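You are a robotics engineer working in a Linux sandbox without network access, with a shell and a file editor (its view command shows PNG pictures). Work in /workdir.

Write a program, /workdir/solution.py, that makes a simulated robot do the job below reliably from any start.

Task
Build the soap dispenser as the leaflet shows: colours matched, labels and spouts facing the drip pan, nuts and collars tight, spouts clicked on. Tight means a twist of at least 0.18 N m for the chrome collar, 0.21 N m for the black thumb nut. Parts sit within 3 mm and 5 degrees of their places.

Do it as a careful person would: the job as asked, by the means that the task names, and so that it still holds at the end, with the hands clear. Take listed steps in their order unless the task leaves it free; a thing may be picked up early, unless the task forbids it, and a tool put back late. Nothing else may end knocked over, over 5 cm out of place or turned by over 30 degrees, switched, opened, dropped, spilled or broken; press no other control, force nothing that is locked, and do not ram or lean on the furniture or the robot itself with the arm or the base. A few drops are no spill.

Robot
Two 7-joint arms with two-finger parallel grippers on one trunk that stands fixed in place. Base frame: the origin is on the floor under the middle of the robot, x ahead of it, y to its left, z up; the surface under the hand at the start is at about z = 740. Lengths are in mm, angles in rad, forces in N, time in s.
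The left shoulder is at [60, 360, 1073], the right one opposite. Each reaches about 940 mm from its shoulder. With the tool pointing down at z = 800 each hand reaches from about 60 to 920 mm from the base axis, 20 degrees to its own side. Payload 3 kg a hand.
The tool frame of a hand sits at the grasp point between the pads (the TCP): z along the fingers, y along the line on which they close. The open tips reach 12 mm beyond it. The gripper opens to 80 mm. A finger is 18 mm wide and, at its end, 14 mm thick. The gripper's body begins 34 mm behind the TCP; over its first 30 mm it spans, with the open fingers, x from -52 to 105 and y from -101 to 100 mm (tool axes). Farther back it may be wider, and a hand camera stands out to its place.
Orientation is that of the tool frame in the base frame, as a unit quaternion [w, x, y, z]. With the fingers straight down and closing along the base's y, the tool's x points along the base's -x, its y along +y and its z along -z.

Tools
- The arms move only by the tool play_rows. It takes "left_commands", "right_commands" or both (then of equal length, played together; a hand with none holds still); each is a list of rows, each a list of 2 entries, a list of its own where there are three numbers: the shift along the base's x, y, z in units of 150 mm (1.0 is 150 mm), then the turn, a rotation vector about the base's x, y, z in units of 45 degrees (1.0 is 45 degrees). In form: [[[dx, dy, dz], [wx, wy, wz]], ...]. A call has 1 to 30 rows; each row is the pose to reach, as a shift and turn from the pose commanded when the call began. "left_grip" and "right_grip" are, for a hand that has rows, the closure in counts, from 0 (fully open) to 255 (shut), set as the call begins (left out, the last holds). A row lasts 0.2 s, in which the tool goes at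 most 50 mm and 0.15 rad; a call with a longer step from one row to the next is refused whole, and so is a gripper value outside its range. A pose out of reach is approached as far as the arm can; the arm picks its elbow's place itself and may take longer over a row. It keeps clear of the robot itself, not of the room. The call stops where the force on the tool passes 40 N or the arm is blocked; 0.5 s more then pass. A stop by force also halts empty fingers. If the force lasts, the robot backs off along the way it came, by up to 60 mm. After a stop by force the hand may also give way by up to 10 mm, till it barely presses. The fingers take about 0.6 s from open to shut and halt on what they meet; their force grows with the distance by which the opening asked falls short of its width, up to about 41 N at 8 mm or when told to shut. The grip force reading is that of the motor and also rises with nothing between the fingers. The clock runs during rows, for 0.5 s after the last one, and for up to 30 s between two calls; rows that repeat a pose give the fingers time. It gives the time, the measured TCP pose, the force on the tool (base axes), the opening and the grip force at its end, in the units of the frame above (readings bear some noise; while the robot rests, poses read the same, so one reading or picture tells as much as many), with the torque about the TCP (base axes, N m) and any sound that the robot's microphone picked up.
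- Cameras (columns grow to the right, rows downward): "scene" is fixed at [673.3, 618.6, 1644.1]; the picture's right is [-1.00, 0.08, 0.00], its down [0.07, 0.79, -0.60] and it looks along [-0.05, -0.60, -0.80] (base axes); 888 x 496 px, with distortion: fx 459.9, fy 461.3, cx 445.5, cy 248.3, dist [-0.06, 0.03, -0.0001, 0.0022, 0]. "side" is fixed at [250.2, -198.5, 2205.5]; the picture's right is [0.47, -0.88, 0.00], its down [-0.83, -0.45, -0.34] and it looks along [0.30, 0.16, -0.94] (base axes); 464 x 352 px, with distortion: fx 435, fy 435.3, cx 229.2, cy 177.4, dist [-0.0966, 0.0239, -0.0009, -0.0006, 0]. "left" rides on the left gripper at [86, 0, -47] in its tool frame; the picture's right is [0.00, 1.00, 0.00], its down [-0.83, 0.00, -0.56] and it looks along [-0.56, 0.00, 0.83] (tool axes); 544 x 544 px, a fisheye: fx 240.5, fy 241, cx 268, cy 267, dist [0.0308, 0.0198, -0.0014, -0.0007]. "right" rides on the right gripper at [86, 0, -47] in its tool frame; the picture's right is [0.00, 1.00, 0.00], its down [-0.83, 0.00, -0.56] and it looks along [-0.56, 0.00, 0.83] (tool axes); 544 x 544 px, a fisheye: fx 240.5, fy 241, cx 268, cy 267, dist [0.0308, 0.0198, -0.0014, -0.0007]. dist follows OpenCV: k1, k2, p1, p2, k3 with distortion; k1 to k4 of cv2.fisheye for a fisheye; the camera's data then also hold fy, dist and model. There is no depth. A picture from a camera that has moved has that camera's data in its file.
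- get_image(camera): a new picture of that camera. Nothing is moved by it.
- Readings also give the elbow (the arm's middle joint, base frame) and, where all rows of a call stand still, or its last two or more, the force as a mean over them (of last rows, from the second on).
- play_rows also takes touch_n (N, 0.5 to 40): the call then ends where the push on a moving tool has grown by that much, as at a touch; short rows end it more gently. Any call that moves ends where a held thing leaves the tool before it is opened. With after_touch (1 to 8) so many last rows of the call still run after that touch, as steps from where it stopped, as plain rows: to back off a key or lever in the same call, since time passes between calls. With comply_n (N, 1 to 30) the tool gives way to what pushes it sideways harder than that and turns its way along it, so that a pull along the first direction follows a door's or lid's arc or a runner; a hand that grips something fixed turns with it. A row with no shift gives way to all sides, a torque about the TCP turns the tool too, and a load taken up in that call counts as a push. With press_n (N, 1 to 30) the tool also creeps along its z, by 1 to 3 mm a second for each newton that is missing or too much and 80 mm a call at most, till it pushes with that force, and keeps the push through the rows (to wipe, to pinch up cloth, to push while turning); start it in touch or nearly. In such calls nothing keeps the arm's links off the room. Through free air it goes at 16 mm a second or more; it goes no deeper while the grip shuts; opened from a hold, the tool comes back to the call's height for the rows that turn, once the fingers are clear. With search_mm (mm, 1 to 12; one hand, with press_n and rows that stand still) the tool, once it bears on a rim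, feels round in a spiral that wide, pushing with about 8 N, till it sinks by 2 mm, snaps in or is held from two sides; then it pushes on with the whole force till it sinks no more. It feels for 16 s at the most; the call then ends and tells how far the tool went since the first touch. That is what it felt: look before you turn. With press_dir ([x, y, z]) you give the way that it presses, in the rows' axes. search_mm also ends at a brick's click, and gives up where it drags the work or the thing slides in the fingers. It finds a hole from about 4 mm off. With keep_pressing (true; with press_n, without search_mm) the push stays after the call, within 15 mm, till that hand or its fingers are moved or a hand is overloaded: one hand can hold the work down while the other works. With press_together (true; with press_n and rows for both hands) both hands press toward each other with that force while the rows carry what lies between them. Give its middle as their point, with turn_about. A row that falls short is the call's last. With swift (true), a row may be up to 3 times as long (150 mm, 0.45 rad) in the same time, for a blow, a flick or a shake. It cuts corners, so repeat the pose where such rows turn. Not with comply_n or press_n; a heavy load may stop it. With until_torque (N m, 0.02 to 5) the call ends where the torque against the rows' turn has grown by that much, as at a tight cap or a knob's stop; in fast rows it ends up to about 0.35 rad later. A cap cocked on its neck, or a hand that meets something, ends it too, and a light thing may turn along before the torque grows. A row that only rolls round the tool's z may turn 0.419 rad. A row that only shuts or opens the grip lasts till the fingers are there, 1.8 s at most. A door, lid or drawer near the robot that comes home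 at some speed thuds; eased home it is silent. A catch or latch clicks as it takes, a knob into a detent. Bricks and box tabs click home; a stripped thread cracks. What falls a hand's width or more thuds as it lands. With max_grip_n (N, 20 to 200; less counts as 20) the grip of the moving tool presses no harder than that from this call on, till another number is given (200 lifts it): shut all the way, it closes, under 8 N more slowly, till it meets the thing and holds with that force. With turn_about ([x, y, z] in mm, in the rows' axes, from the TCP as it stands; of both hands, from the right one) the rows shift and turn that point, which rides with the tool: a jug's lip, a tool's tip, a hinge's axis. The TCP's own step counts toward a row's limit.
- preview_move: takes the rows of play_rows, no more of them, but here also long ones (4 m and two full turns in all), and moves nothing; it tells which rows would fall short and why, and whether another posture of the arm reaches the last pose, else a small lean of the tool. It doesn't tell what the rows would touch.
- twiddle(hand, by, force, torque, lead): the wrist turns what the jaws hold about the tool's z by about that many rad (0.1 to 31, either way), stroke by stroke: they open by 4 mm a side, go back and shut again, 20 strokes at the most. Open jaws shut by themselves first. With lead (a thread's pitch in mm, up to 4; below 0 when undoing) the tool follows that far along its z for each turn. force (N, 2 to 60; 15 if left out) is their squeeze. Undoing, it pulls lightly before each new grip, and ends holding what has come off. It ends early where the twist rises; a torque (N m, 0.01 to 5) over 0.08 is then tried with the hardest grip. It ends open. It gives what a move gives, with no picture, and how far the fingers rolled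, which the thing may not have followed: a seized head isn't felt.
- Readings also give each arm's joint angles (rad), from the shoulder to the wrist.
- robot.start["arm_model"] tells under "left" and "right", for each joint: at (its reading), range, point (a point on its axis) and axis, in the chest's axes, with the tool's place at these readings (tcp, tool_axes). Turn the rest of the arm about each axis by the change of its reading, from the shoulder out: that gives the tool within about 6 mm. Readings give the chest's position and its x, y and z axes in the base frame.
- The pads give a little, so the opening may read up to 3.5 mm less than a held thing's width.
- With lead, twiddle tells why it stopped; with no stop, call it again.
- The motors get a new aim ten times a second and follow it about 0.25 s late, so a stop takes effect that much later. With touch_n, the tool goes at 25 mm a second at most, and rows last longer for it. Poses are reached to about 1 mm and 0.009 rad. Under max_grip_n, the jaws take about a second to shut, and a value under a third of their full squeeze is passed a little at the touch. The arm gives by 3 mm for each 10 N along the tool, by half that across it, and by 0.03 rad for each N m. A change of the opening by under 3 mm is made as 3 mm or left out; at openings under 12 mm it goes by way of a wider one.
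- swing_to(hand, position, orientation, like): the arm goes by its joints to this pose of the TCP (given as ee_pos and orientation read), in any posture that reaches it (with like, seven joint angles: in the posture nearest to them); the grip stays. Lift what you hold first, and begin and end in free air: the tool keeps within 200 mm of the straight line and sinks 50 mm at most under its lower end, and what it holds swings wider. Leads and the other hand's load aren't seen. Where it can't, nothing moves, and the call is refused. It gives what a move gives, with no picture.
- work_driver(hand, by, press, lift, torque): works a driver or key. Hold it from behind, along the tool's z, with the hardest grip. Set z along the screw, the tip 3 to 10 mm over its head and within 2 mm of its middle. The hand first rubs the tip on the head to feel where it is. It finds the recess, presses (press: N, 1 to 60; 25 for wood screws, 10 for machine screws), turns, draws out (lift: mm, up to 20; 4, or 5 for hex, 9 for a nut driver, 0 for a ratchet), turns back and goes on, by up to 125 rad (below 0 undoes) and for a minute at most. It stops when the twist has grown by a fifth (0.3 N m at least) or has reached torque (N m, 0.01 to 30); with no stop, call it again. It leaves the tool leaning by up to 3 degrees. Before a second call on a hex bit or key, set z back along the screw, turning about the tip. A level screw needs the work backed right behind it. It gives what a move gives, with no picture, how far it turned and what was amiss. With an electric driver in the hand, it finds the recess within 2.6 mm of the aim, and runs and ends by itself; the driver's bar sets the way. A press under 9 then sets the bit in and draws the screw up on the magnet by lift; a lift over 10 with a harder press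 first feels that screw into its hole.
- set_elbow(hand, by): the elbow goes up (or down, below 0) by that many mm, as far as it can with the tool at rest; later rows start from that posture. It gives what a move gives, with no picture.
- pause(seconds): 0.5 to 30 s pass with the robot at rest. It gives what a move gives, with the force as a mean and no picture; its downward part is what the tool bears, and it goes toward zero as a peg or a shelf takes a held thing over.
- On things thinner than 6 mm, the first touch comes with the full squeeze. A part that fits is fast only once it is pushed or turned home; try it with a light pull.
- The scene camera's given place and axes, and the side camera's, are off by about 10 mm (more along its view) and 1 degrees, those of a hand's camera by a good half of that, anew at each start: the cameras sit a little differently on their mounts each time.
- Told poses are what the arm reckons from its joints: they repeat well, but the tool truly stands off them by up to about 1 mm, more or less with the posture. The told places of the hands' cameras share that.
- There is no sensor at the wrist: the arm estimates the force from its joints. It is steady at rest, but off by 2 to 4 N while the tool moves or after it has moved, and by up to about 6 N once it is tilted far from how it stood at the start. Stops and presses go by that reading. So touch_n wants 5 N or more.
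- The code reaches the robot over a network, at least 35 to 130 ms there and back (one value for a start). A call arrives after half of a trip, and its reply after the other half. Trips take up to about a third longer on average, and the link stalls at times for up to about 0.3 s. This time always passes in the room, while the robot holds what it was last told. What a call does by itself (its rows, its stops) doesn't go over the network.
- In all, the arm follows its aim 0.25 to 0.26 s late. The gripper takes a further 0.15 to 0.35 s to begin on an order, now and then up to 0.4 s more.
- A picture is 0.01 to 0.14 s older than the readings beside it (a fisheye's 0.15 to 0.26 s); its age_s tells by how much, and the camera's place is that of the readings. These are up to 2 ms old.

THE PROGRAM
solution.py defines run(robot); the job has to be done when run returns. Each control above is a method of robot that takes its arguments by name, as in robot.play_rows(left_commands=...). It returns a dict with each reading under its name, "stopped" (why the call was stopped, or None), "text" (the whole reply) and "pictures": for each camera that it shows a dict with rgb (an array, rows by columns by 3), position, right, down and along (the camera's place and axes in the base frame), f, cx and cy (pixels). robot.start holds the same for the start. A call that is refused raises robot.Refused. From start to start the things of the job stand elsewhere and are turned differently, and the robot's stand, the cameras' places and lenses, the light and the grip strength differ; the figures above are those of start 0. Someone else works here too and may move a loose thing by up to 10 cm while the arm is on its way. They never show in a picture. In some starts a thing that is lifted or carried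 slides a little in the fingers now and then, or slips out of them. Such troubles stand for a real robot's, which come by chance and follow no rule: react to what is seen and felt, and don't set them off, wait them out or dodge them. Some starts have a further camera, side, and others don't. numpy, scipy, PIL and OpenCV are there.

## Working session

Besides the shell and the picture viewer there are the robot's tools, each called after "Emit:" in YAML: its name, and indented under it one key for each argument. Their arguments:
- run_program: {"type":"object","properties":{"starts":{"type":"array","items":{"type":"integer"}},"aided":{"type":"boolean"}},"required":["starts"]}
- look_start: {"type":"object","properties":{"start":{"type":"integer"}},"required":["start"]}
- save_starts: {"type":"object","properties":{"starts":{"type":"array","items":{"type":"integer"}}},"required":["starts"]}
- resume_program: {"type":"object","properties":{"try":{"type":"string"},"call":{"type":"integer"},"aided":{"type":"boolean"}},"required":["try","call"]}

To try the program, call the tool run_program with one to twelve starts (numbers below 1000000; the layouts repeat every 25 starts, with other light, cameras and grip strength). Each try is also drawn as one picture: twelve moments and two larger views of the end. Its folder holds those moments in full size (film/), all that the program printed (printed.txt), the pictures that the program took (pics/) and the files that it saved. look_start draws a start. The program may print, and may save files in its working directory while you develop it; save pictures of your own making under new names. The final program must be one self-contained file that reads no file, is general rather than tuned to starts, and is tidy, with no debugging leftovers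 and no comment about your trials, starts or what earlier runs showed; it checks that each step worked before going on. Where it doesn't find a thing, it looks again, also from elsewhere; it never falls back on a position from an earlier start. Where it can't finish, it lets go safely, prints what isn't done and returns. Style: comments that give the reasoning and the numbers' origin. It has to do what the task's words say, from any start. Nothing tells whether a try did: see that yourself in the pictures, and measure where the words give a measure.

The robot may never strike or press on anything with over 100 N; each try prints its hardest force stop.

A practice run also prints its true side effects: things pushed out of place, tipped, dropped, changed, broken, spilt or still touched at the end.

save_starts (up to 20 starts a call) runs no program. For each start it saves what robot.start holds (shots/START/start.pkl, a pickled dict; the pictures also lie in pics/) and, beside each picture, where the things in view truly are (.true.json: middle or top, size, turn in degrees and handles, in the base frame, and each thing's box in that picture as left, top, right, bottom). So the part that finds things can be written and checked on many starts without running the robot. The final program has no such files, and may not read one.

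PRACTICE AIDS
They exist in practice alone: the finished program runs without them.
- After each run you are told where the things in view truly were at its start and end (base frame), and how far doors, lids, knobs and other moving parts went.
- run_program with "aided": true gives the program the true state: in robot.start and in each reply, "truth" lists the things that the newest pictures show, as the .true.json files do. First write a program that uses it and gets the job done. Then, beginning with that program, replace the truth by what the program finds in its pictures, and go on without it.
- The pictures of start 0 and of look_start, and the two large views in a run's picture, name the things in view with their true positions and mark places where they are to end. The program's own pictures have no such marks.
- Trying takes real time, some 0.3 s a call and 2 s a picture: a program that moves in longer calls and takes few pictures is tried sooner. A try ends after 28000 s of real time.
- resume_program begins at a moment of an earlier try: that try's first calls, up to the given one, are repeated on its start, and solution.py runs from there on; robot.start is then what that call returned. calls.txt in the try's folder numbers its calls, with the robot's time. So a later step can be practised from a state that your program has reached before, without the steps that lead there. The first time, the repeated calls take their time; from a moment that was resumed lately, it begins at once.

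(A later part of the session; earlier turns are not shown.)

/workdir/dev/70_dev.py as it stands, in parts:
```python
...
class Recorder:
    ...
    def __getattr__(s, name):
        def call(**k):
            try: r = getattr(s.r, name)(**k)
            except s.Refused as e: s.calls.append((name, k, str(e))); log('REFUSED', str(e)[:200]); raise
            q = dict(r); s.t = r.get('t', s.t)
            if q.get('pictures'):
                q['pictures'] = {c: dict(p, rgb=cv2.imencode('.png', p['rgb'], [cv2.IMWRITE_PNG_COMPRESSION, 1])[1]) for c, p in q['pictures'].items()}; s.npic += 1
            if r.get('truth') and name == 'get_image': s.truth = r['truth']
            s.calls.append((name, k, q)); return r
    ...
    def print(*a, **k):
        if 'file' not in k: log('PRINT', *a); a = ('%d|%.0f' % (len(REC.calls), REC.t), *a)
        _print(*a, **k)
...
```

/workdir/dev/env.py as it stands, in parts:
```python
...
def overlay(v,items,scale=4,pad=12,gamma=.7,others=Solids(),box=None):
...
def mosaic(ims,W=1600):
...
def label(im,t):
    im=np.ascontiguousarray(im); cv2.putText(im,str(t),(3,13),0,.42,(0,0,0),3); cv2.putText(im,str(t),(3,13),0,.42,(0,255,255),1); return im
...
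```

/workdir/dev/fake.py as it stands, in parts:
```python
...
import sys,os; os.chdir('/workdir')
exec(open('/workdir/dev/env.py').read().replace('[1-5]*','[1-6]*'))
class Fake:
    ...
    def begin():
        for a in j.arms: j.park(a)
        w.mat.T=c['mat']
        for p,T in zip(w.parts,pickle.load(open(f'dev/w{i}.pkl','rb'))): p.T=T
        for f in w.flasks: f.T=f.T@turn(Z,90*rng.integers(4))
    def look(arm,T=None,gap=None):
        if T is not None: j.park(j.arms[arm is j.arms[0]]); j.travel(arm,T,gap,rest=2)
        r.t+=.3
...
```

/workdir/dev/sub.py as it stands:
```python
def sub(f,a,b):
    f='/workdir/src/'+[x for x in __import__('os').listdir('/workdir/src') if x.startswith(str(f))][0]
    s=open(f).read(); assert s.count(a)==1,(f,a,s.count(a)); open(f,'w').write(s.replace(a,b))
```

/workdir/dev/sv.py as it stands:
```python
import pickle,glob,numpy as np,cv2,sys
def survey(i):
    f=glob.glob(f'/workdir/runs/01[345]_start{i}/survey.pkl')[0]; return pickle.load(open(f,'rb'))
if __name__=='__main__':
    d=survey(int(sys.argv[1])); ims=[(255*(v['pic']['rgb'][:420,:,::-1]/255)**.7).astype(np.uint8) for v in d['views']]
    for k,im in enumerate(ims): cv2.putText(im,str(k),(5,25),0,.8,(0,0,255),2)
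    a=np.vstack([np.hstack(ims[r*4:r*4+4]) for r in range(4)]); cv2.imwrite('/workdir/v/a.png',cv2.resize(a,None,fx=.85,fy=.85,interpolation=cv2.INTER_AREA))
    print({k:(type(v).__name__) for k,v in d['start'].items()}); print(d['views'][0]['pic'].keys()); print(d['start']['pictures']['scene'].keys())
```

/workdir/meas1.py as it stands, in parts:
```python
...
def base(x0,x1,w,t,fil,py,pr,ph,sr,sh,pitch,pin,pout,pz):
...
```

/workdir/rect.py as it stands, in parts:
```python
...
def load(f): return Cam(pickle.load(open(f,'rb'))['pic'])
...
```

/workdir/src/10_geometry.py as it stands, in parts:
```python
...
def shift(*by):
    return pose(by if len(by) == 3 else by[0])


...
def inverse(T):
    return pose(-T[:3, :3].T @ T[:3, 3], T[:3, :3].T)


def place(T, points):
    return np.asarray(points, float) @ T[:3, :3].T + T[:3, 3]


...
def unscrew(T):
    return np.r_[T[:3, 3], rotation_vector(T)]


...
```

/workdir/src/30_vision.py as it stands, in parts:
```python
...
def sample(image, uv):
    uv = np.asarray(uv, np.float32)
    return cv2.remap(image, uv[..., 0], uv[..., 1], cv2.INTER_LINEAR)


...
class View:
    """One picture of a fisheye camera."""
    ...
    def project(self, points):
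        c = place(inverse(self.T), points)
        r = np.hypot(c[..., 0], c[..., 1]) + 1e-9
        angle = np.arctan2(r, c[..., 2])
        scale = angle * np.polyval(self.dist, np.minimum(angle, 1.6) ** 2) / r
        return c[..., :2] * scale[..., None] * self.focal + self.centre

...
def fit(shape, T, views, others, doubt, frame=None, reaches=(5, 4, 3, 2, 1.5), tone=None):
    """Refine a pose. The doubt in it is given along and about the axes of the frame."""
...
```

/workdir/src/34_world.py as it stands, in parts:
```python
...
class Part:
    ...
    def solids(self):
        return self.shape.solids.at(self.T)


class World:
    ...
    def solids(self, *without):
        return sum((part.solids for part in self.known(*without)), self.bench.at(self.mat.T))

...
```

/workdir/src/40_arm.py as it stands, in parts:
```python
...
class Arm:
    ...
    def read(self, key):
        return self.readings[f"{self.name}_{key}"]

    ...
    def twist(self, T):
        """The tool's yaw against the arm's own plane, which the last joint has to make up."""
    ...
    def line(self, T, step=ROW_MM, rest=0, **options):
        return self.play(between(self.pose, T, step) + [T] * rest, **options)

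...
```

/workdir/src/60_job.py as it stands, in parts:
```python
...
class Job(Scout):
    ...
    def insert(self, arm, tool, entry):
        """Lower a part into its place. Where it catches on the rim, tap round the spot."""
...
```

```bash
cd /workdir; grep -v "^[0-9|]* *[lr] travel" runs/016_start2/log.txt | cut -c1-170 | sed -n '1,2p;14,58p'
```

```text
6|6 MAT 0.61 740.0,-65.0 2.9999999999969997
6|6 SURVEY 
39|57 SEARCH search_table 31s gflask 854.5,186.1,803.4 t0 e0.68 ; oflask 799.8,311.9,803.6 t0 e0.73 ; pflask 957.8,297.6,795.5 t0 e0.68 ; pan 599.9,-23.5,755.0 t0 e0.86 ;
39|57 LABEL gflask ok
39|57 LABEL oflask 17.8,17.8,0.0,0.0,0.0,0.0,3.7,3.7
39|57 LABEL pflask ok
39|57 PLAN pan 599.9,-23.5,755.0 t0  right lean 0>0 w2/16 final cost 0.4
41|92   fit approach pan e0.93 d 0.4,0.6,-0.0 r 0.0,-0.0,-0.1 tru -0.4,-0.1,0.0 pic 18
42|93     r line 1 578.3,-18.8,821.9 d -0.5,-0.2,-0.4 a0.4 F 1.1,-1.4,0.6 Mz0.11 j-0.642 g16.1/0  
43|96     r lower 12 578.4,-18.4,765.1 d -0.4,0.2,-0.2 a0.2 F 0.9,0.2,-1.0 Mz0.13 j-0.623 g16.1/0  
44|98     r grip 1 578.4,-18.4,765.2 d 0.0,-0.0,0.1 a0.0 F 1.1,0.3,-0.7 Mz0.13 j-0.623 g2.1/36  
45|98     r line 1 578.1,-18.8,780.1 d -0.3,-0.4,-0.1 a0.2 F 1.4,0.1,-1.5 Mz-0.05 j-0.628 g2.1/36  
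47|101   fit check_hold pan e0.82 d -0.2,0.3,-0.3 r -0.2,0.0,-0.1 tru -0.1,-0.5,-2.5 pic 19
47|101   fit check_hosts base e0.60 d 0.2,3.4,0.1 r 0.0,-0.0,-0.4  pic 19
48|102     r line 1 692.6,-55.8,796.7 d 0.6,0.0,0.4 a0.2 F 0.8,-1.0,-1.0 Mz0.08 j-0.970 g1.8/36  
49|103     r lower 3 691.8,-55.1,784.9 d -0.2,0.7,-0.4 a0.3 F 1.6,1.1,-0.6 Mz0.07 j-0.969 g1.8/36  
50|104     r lower 3 692.4,-56.1,783.2 d 0.4,-0.3,12.9 a0.5 F 1.6,0.4,0.0 Mz-0.07 j-0.972 g1.8/36 3 (right hand): the force on the tool changed by as much as  
51|105     r lower 3 692.1,-55.6,783.1 d 0.1,0.2,12.8 a0.5 F 0.6,-1.7,1.0 Mz-0.05 j-0.972 g1.8/36 2 (right hand): the force on the tool changed by as much as  
52|106     r insert 2 692.4,-56.3,785.1 d -0.7,-0.5,-1.0 a0.5 F 1.6,0.7,-2.4 Mz-0.07 j-0.963 g1.8/36  
53|108     r lower 3 692.3,-55.7,783.5 d -0.8,0.1,13.2 a0.0 F 2.3,-0.4,-0.1 Mz-0.02 j-0.965 g1.8/36 3 (right hand): the force on the tool changed by as much as  
54|109     r lower 3 692.7,-55.8,783.0 d -0.4,0.0,12.7 a0.1 F 0.1,0.0,-0.7 Mz-0.10 j-0.965 g1.8/36 2 (right hand): the force on the tool changed by as much as  
55|110     r insert 2 693.0,-55.6,785.8 d 0.4,-0.7,-0.2 a0.1 F 0.6,-0.2,-1.3 Mz-0.21 j-0.965 g1.8/36  
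56|111     r lower 4 692.8,-54.6,783.1 d 0.2,0.3,12.8 a0.1 F 1.3,1.2,0.1 Mz-0.02 j-0.963 g1.8/36 3 (right hand): the force on the tool changed by as much as  
57|112     r lower 3 692.8,-54.5,783.1 d 0.2,0.4,12.8 a0.1 F 1.2,1.8,-0.6 Mz-0.04 j-0.963 g1.8/37 2 (right hand): the force on the tool changed by as much as  
58|113     r insert 2 691.2,-55.2,786.3 d -0.3,-0.3,0.2 a0.1 F 1.9,0.2,-1.0 Mz-0.11 j-0.963 g1.8/36  
59|114     r lower 4 691.4,-55.2,782.9 d -0.1,-0.3,12.6 a0.1 F 2.0,0.6,-1.2 Mz-0.01 j-0.963 g1.8/36 2 (right hand): the force on the tool changed by as much as  
60|115     r lower 3 691.7,-54.9,783.0 d 0.2,-0.0,12.7 a0.5 F 1.6,0.0,-1.2 Mz-0.05 j-0.958 g1.8/36 3 (right hand): the force on the tool changed by as much as  
61|116     r insert 2 690.9,-56.3,785.5 d -0.0,-0.5,-0.5 a0.4 F 2.2,0.5,0.1 Mz-0.08 j-0.963 g1.8/36  
62|118     r lower 4 690.9,-55.9,783.9 d -0.0,-0.1,13.6 a0.2 F 2.8,-1.0,-0.7 Mz0.04 j-0.965 g1.8/36 3 (right hand): the force on the tool changed by as much as  
63|119     r lower 3 691.1,-55.6,782.9 d 0.2,0.2,12.6 a0.3 F 1.9,-0.3,-1.3 Mz0.01 j-0.965 g1.8/36 3 (right hand): the force on the tool changed by as much as  
64|120     r lower 3 691.0,-56.3,782.9 d 0.1,-0.5,12.6 a0.3 F -0.4,-0.2,-1.2 Mz0.01 j-0.965 g1.8/36 3 (right hand): the force on the tool changed by as much as  
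65|121     r insert 2 690.8,-57.1,785.5 d -0.6,-0.3,-0.4 a0.6 F 1.0,-0.8,-1.1 Mz-0.07 j-0.963 g1.8/36  
66|122     r lower 4 691.1,-57.3,783.3 d -0.4,-0.5,13.0 a0.5 F 1.2,0.4,-1.4 Mz-0.03 j-0.962 g1.8/36 2 (right hand): the force on the tool changed by as much as  
67|123     r lower 3 691.6,-56.6,782.9 d 0.1,0.2,12.6 a0.5 F 0.8,0.3,-1.8 Mz-0.05 j-0.962 g1.8/36 2 (right hand): the force on the tool changed by as much as  
68|124     r insert 2 692.2,-57.3,785.3 d -0.3,-0.5,-0.6 a0.2 F 0.3,-0.4,-1.6 Mz0.00 j-0.969 g1.8/36  
69|125     r lower 4 692.4,-57.5,782.9 d -0.1,-0.7,12.6 a0.2 F 0.4,0.4,-1.0 Mz0.08 j-0.969 g1.8/36 3 (right hand): the force on the tool changed by as much as  
70|126     r lower 3 692.6,-57.3,782.9 d 0.0,-0.5,12.6 a0.2 F 0.6,1.0,-0.1 Mz0.05 j-0.967 g1.8/36 2 (right hand): the force on the tool changed by as much as  
71|127     r insert 2 693.2,-53.8,785.7 d -0.7,0.9,-0.2 a0.4 F -1.4,-0.2,-2.6 Mz-0.17 j-0.963 g1.8/36  
72|129     r lower 4 693.5,-54.1,783.2 d -0.4,0.6,12.9 a0.5 F 1.0,1.2,-0.5 Mz-0.10 j-0.958 g1.8/36 3 (right hand): the force on the tool changed by as much as  
73|130     r lower 3 693.1,-54.2,783.0 d -0.8,0.5,12.7 a0.3 F -0.3,0.1,-0.4 Mz-0.05 j-0.956 g1.8/36 2 (right hand): the force on the tool changed by as much as  
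74|131     r insert 2 692.3,-53.7,786.2 d 0.3,-0.1,0.2 a0.3 F -0.1,1.0,-1.1 Mz-0.19 j-0.969 g1.8/36  
75|132     r lower 4 692.5,-53.9,783.1 d 0.5,-0.3,12.8 a0.3 F 0.6,0.5,-1.6 Mz0.03 j-0.969 g1.8/36 3 (right hand): the force on the tool changed by as much as  
76|133     r lower 3 692.4,-53.9,783.1 d 0.4,-0.3,12.8 a0.5 F 0.6,-0.1,-0.8 Mz0.00 j-0.969 g1.8/36 2 (right hand): the force on the tool changed by as much as  
77|134     r insert 2 691.1,-54.5,786.3 d 1.0,0.2,0.2 a0.1 F 1.4,-0.3,-2.1 Mz-0.10 j-0.962 g1.8/36  
78|135     r lower 4 690.8,-54.7,783.7 d 0.7,0.0,13.4 a0.2 F 0.2,0.6,-0.7 Mz0.03 j-0.960 g1.8/37 3 (right hand): the force on the tool changed by as much as  
79|136     r lower 3 691.0,-54.6,783.1 d 0.9,0.1,12.8 a0.3 F 1.8,-0.8,-0.7 Mz0.02 j-0.955 g1.8/36 2 (right hand): the force on the tool changed by as much as  
80|137     r insert 2 690.3,-56.9,787.0 d 0.2,0.0,0.9 a0.4 F 3.4,1.5,-2.9 Mz0.08 j-0.962 g1.8/36  
```

```bash
cd /workdir && for i in 0 1 2 3 4 5; do echo == $i; grep -E "fit (app|check|verif)|PRINT" runs/016_start$i/log.txt | sed 's/   fit//; s/check_//' | cut -c1-120 | head -$([ $i = 1 ] && echo 42 || echo 14); done
```

```text
== 0
42|97 approach pan e-0.03 d 0.9,0.2,-0.0 r 0.0,-0.0,1.8 tru 22.3,64.6,-0.0 pic 18
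== 1
42|94 approach pan e0.96 d -0.3,0.8,0.0 r 0.0,-0.0,-0.3 tru 0.6,0.1,-0.1 pic 18
48|103 hold pan e0.96 d -0.1,0.1,1.3 r -0.2,-0.0,0.1 tru 0.9,-0.4,-1.2 pic 19
48|103 hosts base e0.63 d -0.7,-1.0,-0.1 r -0.0,-0.0,-0.1  pic 19
61|117 verify pan e0.97 d -0.2,1.2,0.3 r 0.1,-0.1,0.0 tru 0.5,-0.4,-0.2 pic 20
61|117 verify pan e0.96 d -0.3,1.2,1.1 r 0.0,-0.2,0.0 tru 0.6,-0.4,-1.0 pic 20
64|126 approach grid e0.73 d 0.0,-0.2,-0.0 r 0.0,-0.0,0.1 tru 0.4,0.8,0.1 pic 21
70|136 hold grid e0.69 d -0.2,-0.4,0.4 r 0.3,-0.0,0.1 tru 0.7,0.6,0.2 pic 22
70|136 hosts base e0.62 d 0.8,1.8,0.0 r -0.0,0.0,0.0  pic 22
70|136 hosts pan e0.87 d -0.0,-0.3,0.0 r -0.0,-0.0,-0.0 tru -0.2,-1.9,-0.3 pic 22
109|178 verify grid e0.62 d -1.0,1.2,-0.2 r -0.1,-0.0,-0.2 tru 0.8,-3.1,0.1 pic 23
109|178 verify grid e0.75 d -1.2,-2.7,-0.4 r 1.5,-1.5,-0.2 tru 0.9,0.8,0.3 pic 23
112|186 approach gtile e0.73 d -0.4,-1.2,0.0 r 0.0,-0.0,2.5 tru 0.8,1.1,0.0 pic 24
118|196 hold gtile e0.93 d 0.0,0.3,-2.6 r 1.2,-0.1,0.3 tru 0.7,0.7,0.1 pic 25
118|196 hosts base e0.46 d 0.5,-1.0,-0.0 r 0.0,-0.0,0.0  pic 25
161|243 hold gtile e0.91 d -0.1,0.2,-2.1 r 0.3,-0.1,0.3 tru 0.1,0.9,-0.1 pic 26
161|243 hosts base e0.36 d 0.3,0.3,0.0 r -0.0,0.0,0.4  pic 26
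169|252 verify gtile e0.88 d -0.7,-0.1,0.0 r 0.0,-0.1,0.3 tru 1.1,0.7,-0.0 pic 27
169|252 verify gtile e0.79 d -0.7,5.5,12.8 r 2.9,0.6,-0.0 tru 1.1,-4.9,-12.8 pic 27
172|260 approach otile e0.80 d 0.9,0.1,0.0 r 0.0,-0.0,-0.0 tru -0.1,0.2,0.1 pic 28
178|269 hold otile e0.66 d 0.1,-0.2,-0.5 r -1.1,0.1,0.2 tru -0.1,0.3,0.5 pic 29
178|269 hosts base e0.45 d 0.1,0.4,-0.0 r -0.0,0.0,-0.5  pic 29
184|276 verify otile e0.75 d -0.1,-0.1,-0.0 r -0.0,-0.1,0.0 tru -0.2,0.3,0.0 pic 30
184|276 verify otile e0.72 d -0.2,2.7,3.0 r -5.8,-0.4,-0.2 tru -0.1,-2.6,-2.9 pic 30
186|280 approach ptile e0.69 d 0.3,-1.6,0.0 r 0.0,-0.0,-0.2 tru 0.2,1.4,-0.0 pic 31
192|290 hold ptile e0.48 d 0.1,-0.0,-0.1 r 1.5,-0.1,-0.1 tru 0.6,1.2,0.3 pic 32
192|290 hosts base e0.53 d -0.1,0.1,0.0 r -0.0,-0.0,0.1  pic 32
213|313 verify ptile e0.65 d -0.5,-0.4,-0.0 r -0.0,-0.1,0.1 tru 0.3,0.5,0.0 pic 33
213|313 verify ptile e0.63 d -0.5,-5.8,4.6 r -0.4,-1.7,0.2 tru 0.3,5.9,-4.6 pic 33
215|319 approach bar e0.88 d -0.1,-0.4,0.0 r 0.0,0.0,0.1 tru 0.4,1.0,-0.5 pic 34
222|334 hold bar e0.85 d 0.0,0.1,0.2 r 0.2,-0.8,0.1 tru 0.5,0.9,-0.4 pic 35
229|349 approach gflask e0.70 d -0.2,-0.1,-0.0 r 0.0,0.0,-2.4 tru 0.4,0.5,-0.5 pic 36
235|360 hold gflask e0.55 d 0.7,0.1,0.5 r 0.3,1.2,-0.1 tru -0.4,0.4,-0.2 pic 37
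235|360 hosts base e0.60 d -1.5,-0.2,-0.0 r 0.0,0.0,-0.0  pic 37
241|367 verify gflask e0.69 d 0.2,-0.4,-0.0 r 0.1,-0.1,-0.2 tru 0.1,0.7,-0.5 pic 38
241|367 verify gflask e0.71 d 0.5,-0.4,0.6 r -0.1,-1.3,0.0 tru -0.2,0.7,-1.1 pic 38
== 2
41|92 approach pan e0.93 d 0.4,0.6,-0.0 r 0.0,-0.0,-0.1 tru -0.4,-0.1,0.0 pic 18
47|101 hold pan e0.82 d -0.2,0.3,-0.3 r -0.2,0.0,-0.1 tru -0.1,-0.5,-2.5 pic 19
47|101 hosts base e0.60 d 0.2,3.4,0.1 r 0.0,-0.0,-0.4  pic 19
91|150 hold pan e0.82 d 0.0,0.6,-1.0 r -0.3,-0.0,0.2 tru 0.4,-0.1,-2.1 pic 20
91|150 hosts base e0.60 d 0.0,-0.5,0.0 r 0.0,-0.0,0.1  pic 20
135|198 hold pan e0.82 d -0.0,-0.3,-0.4 r -0.1,0.0,0.0 tru -0.3,0.1,-1.2 pic 21
135|198 hosts base e0.58 d -0.0,0.1,0.0 r 0.0,-0.0,-0.1  pic 21
176|244 PRINT pan: it does not go in
178|246 hold pan e0.64 d -0.1,-0.4,-2.7 r -0.9,0.2,0.3 tru -0.3,-0.3,0.6 pic 22
184|255 approach pan e0.85 d 0.9,-0.4,-0.0 r 0.0,0.0,0.2 tru -0.3,-0.0,-1.1 pic 23
190|264 hold pan e0.85 d -0.1,0.2,-0.1 r -0.5,0.0,-0.1 tru -0.1,-0.4,-1.6 pic 24
190|264 hosts base e0.59 d 0.1,0.6,0.1 r 0.0,-0.0,-0.1  pic 24
234|314 hold pan e0.82 d -0.1,0.3,0.3 r -0.1,0.0,-0.1 tru -0.2,-0.3,-0.6 pic 25
234|314 hosts base e0.61 d -0.5,-1.2,0.0 r 0.0,-0.0,0.2  pic 25
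== 3
41|90 approach pan e0.92 d -0.0,-0.6,-0.0 r 0.0,-0.0,-0.2 tru 0.2,0.1,-0.0 pic 18
47|98 hold pan e0.90 d -0.2,0.4,0.6 r 0.2,0.0,-0.1 tru 0.1,-0.0,-1.1 pic 19
47|98 hosts base e0.64 d -1.3,0.7,0.0 r 0.0,0.0,1.1  pic 19
72|124 verify pan e0.95 d 1.4,-0.5,0.2 r -0.0,0.0,-0.7 tru 0.3,0.3,-0.3 pic 20
72|124 verify pan e0.86 d 1.4,-0.9,-3.3 r -3.0,0.3,-0.8 tru 0.2,0.7,3.3 pic 20
75|133 approach grid e0.77 d 1.6,0.1,0.0 r -0.0,-0.0,-1.4 tru 0.1,-0.3,0.0 pic 21
78|141 approach grid e0.79 d 0.2,-0.4,-0.0 r -0.0,0.0,-0.0 tru -0.0,0.2,0.0 pic 22
== 4
42|98 approach pan e0.96 d -0.5,1.1,0.0 r 0.0,0.0,-0.2 tru 0.3,-0.2,-0.0 pic 18
48|106 hold pan e0.92 d -0.2,-0.0,1.2 r -0.2,0.0,0.0 tru 0.5,-0.3,-1.3 pic 19
48|106 hosts base e0.64 d -1.0,-1.5,-0.0 r -0.0,0.0,-0.1  pic 19
60|120 verify pan e0.96 d 0.2,1.3,0.1 r 0.0,0.0,-0.5 tru 0.8,-0.4,-0.0 pic 20
60|120 verify pan e0.94 d 0.4,1.5,-2.2 r -3.2,-2.8,-0.4 tru 0.7,-0.6,2.2 pic 20
63|129 approach grid e0.01 d 0.1,2.6,0.0 r -0.0,0.0,0.7 tru 60.6,-19.2,0.1 pic 21
== 5
42|93 approach pan e0.96 d -0.6,0.3,0.0 r 0.0,-0.0,-0.1 tru 0.4,-0.2,-0.0 pic 18
48|102 hold pan e0.95 d -0.1,0.1,1.3 r -0.2,-0.0,-0.0 tru 0.1,-0.2,-1.8 pic 19
48|102 hosts base e0.61 d -0.6,-1.6,-0.1 r -0.0,-0.0,-0.1  pic 19
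60|115 verify pan e0.96 d 0.6,1.2,0.0 r 0.0,-0.0,0.0 tru 1.3,-0.7,-0.0 pic 20
60|115 verify pan e0.97 d 0.9,1.2,1.5 r -0.5,-2.3,0.0 tru 1.1,-0.7,-1.4 pic 20
63|124 approach grid e0.80 d 0.5,-0.7,-0.0 r -0.0,0.0,0.0 tru -0.4,0.3,-0.0 pic 21
69|133 hold grid e0.67 d 0.1,0.0,0.5 r 0.2,-0.0,-0.0 tru 0.2,0.1,-0.9 pic 22
69|133 hosts base e0.47 d 1.2,1.4,0.0 r 0.0,-0.0,0.3  pic 22
69|133 hosts pan e0.60 d -0.0,1.0,-0.0 r -0.0,-0.0,-0.1 tru 0.2,-2.9,-0.0 pic 22
108|174 verify grid e0.73 d 0.2,-1.3,0.1 r -0.0,-0.0,-0.2 tru -0.1,-0.5,0.1 pic 23
108|174 verify grid e0.73 d 0.2,-1.4,0.5 r -0.3,-0.3,-0.2 tru -0.1,-0.5,-0.3 pic 23
111|181 approach gtile e0.69 d -0.3,-0.7,-0.0 r 0.0,0.0,-0.0 tru 0.6,0.7,0.0 pic 24
117|191 hold gtile e0.92 d 0.0,0.2,-2.7 r 0.9,-0.1,0.3 tru 0.9,0.4,0.5 pic 25
117|191 hosts base e0.42 d -0.8,0.3,0.0 r 0.0,-0.0,-0.2  pic 25
```

```bash
cd /workdir && python - <<'EOF'
import sys; sys.path.insert(0,'dev')
from sub import sub
sub(55,'''        chosen.sort(key=lambda c: (c[2] is not chosen[0][2], c[2].twist(c[3])))
        return [self.look(arm, T, 80) for _, _, arm, T in chosen]
''','''        return [self.look(arm, T, 80) for _, _, arm, T in sorted(chosen, key=lambda c: (c[2] is not chosen[0][2], c[2].twist(c[3])))]
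''')
EOF
cat > dev/rec.py <<'EOF'
import os; os.chdir('/workdir')
exec(open('/workdir/dev/env.py').read().replace('[1-5]*','[1-6]*'))
class Replay:
    """gives the recorded replies in order"""
    class Refused(Exception): pass
    def __init__(s,name):
        s.d=pickle.load(open(glob.glob(f'runs/{name}/rec.pkl')[0],'rb')); s.start=s.d['start']; s.k=0
    def reply(s,k):
        r=s.d['calls'][k][2]
        if isinstance(r,dict) and r.get('pictures'): r=dict(r,pictures={c:dict(p,rgb=cv2.imdecode(p['rgb'],1)) for c,p in r['pictures'].items()})
        return r
    def __getattr__(s,name):
        def call(**k):
            while s.d['calls'][s.k][0]!=name: s.k+=1
            s.k+=1; return s.reply(s.k-1)
        return call
class Run:
    """views of a recorded run, with the cameras calibrated afresh"""
    def __init__(s,name):
        s.r=r=Replay(name); s.job=j=Job(r); s.w=j.world; s.fits=r.d['fits']; s.pics=[]; rd=dict(r.start); s.cache={}
        for k,(n,kw,q) in enumerate(r.d['calls']):
            if n=='get_image': s.pics.append((k,kw['camera'],dict(rd)))
            elif isinstance(q,dict): rd.update(q)
        f=f'runs/{name}/cal.pkl'
        if os.path.exists(f) and not os.environ.get('RECAL'):
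            cams,s.w.mat.T,s.base=pickle.load(open(f,'rb'))
            for a,c in zip(j.arms,cams): a.camera.__dict__.update(c)
        else:
            j.search_table=lambda v:None; j.travel=lambda *a,**k:None; cnt=itertools.count()
            j.look=lambda arm,T=None,gap=None:s.view(next(cnt)); j.begin(); s.base=s.w.base.T
            pickle.dump(([a.camera.__dict__ for a in j.arms],s.w.mat.T,s.base),open(f,'wb'))
    def view(s,n):
        if n not in s.cache:
            k,h,rd=s.pics[n]; s.job.readings.update(rd); arm=s.job.arms[h=='right']; s.cache[n]=arm.view=View(s.r.reply(k)['pictures'][h],arm.camera,arm.told,arm.gap)
        return s.cache[n]
    def truth(s,n): return s.r.d['calls'][s.pics[n][0]][2].get('truth')
    def state(s,fit):
        for p,T in zip(s.w.parts,fit[6]): p.T=T
        return s.w.parts[fit[1]],s.view(fit[2])
EOF
cat > dev/r1.py <<'EOF'
exec(open('/workdir/dev/rec.py').read())
ims=[]
for a in sys.argv[1:]:
    name,pic=a.split(':'); R=Run(name); f=[f for f in R.fits if f[2]==int(pic) and f[0]=='check_hosts'][0]; p,v=R.state(f)
    print(a,R.base[:2,3],f[3][:2,3],f[4][:2,3],unscrew(v.camera.drift)); ims.append(label(overlay(v,[(p.shape,R.base)],1.45,others=R.w.solids(p),gamma=.5,box=(0,30,543,430)),a))
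cv2.imwrite('v/a.png',mosaic(ims,1590))
EOF
python dev/r1.py 016_start2:19 016_start5:22 016_start1:19 016_start1:25
```

```text
016_start2:19 [783.83 -59.74] [783.83 -59.74] [783.99 -56.57] [ 0.21 -0.47  0.11  0.    0.    0.  ]
016_start5:22 [783.66 -60.03] [783.1  -61.65] [784.26 -60.08] [ 0.36 -0.13  0.57 -0.   -0.    0.  ]
016_start1:19 [783.3 -60.7] [783.3 -60.7] [782.65 -61.81] [ 0.43  0.78  1.37  0.   -0.    0.  ]
016_start1:25 [783.3 -60.7] [783.42 -59.97] [783.89 -60.91] [ 0.43  0.78  1.37  0.   -0.    0.  ]
```

View /workdir/v/a.png

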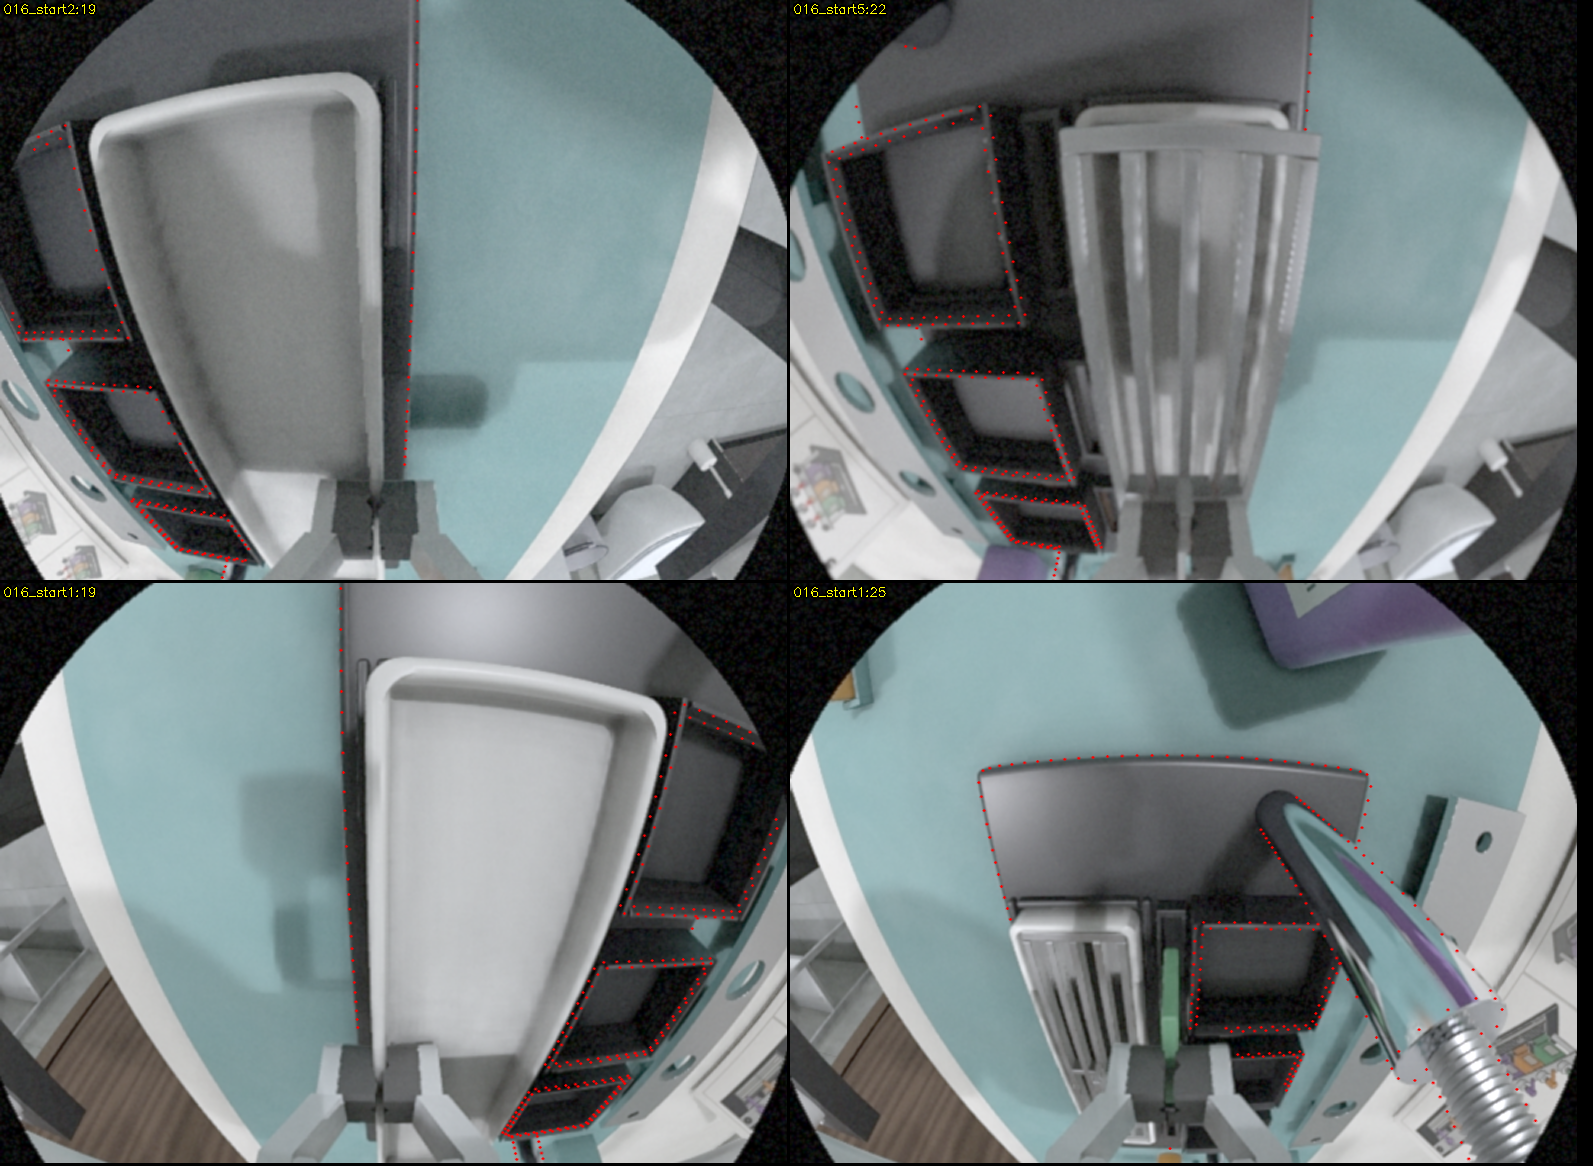

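```bash
cd /workdir && cat > dev/r2.py <<'EOF'
exec(open('/workdir/dev/rec.py').read())
ims=[]
def rect(v,B,z,x0,x1,y0,y1,s=8):
    A,C=np.meshgrid(np.arange(x1,x0,-1/s),np.arange(y1,y0,-1/s),indexing='ij'); P=place(B,np.stack([A,C,0*A+z],-1))
    im=(255*np.clip(sample(v.image,v.project(P))/130,0,1)**.6).astype(np.uint8)[...,::-1].copy()
    for x in range(int(x0/5)*5,int(x1),5): cv2.line(im,(0,int((x1-x)*s)),(12 if x%25 else 30,int((x1-x)*s)),(0,0,255))
    for y in range(int(y0/5)*5,int(y1),5): cv2.line(im,(int((y1-y)*s),0),(int((y1-y)*s),12 if y%25 else 30),(0,0,255))
    for r in (25,27.4): cv2.rectangle(im,(int((y1-r)*s),int((x1-r)*s)),(int((y1+r)*s),int((x1+r)*s)),(0,255,0)) if z==18 else 0
    e=place(inverse(B),v.eye); return label(im,'eye %d %d %d'%tuple(e))
for name,pic,y in(('016_start1',20,-72),('016_start2',19,-72),('016_start5',20,-72),('016_start1',27,72),('016_start3',20,72),('016_start1',30,0)):
    R=Run(name); ims.append(rect(R.view(pic),R.base@shift(0,y,0),18,-33,33,-33,33,7.7))
cv2.imwrite('v/a.png',mosaic(ims,1590))
EOF
python dev/r2.py
```

```text
(no output)
```

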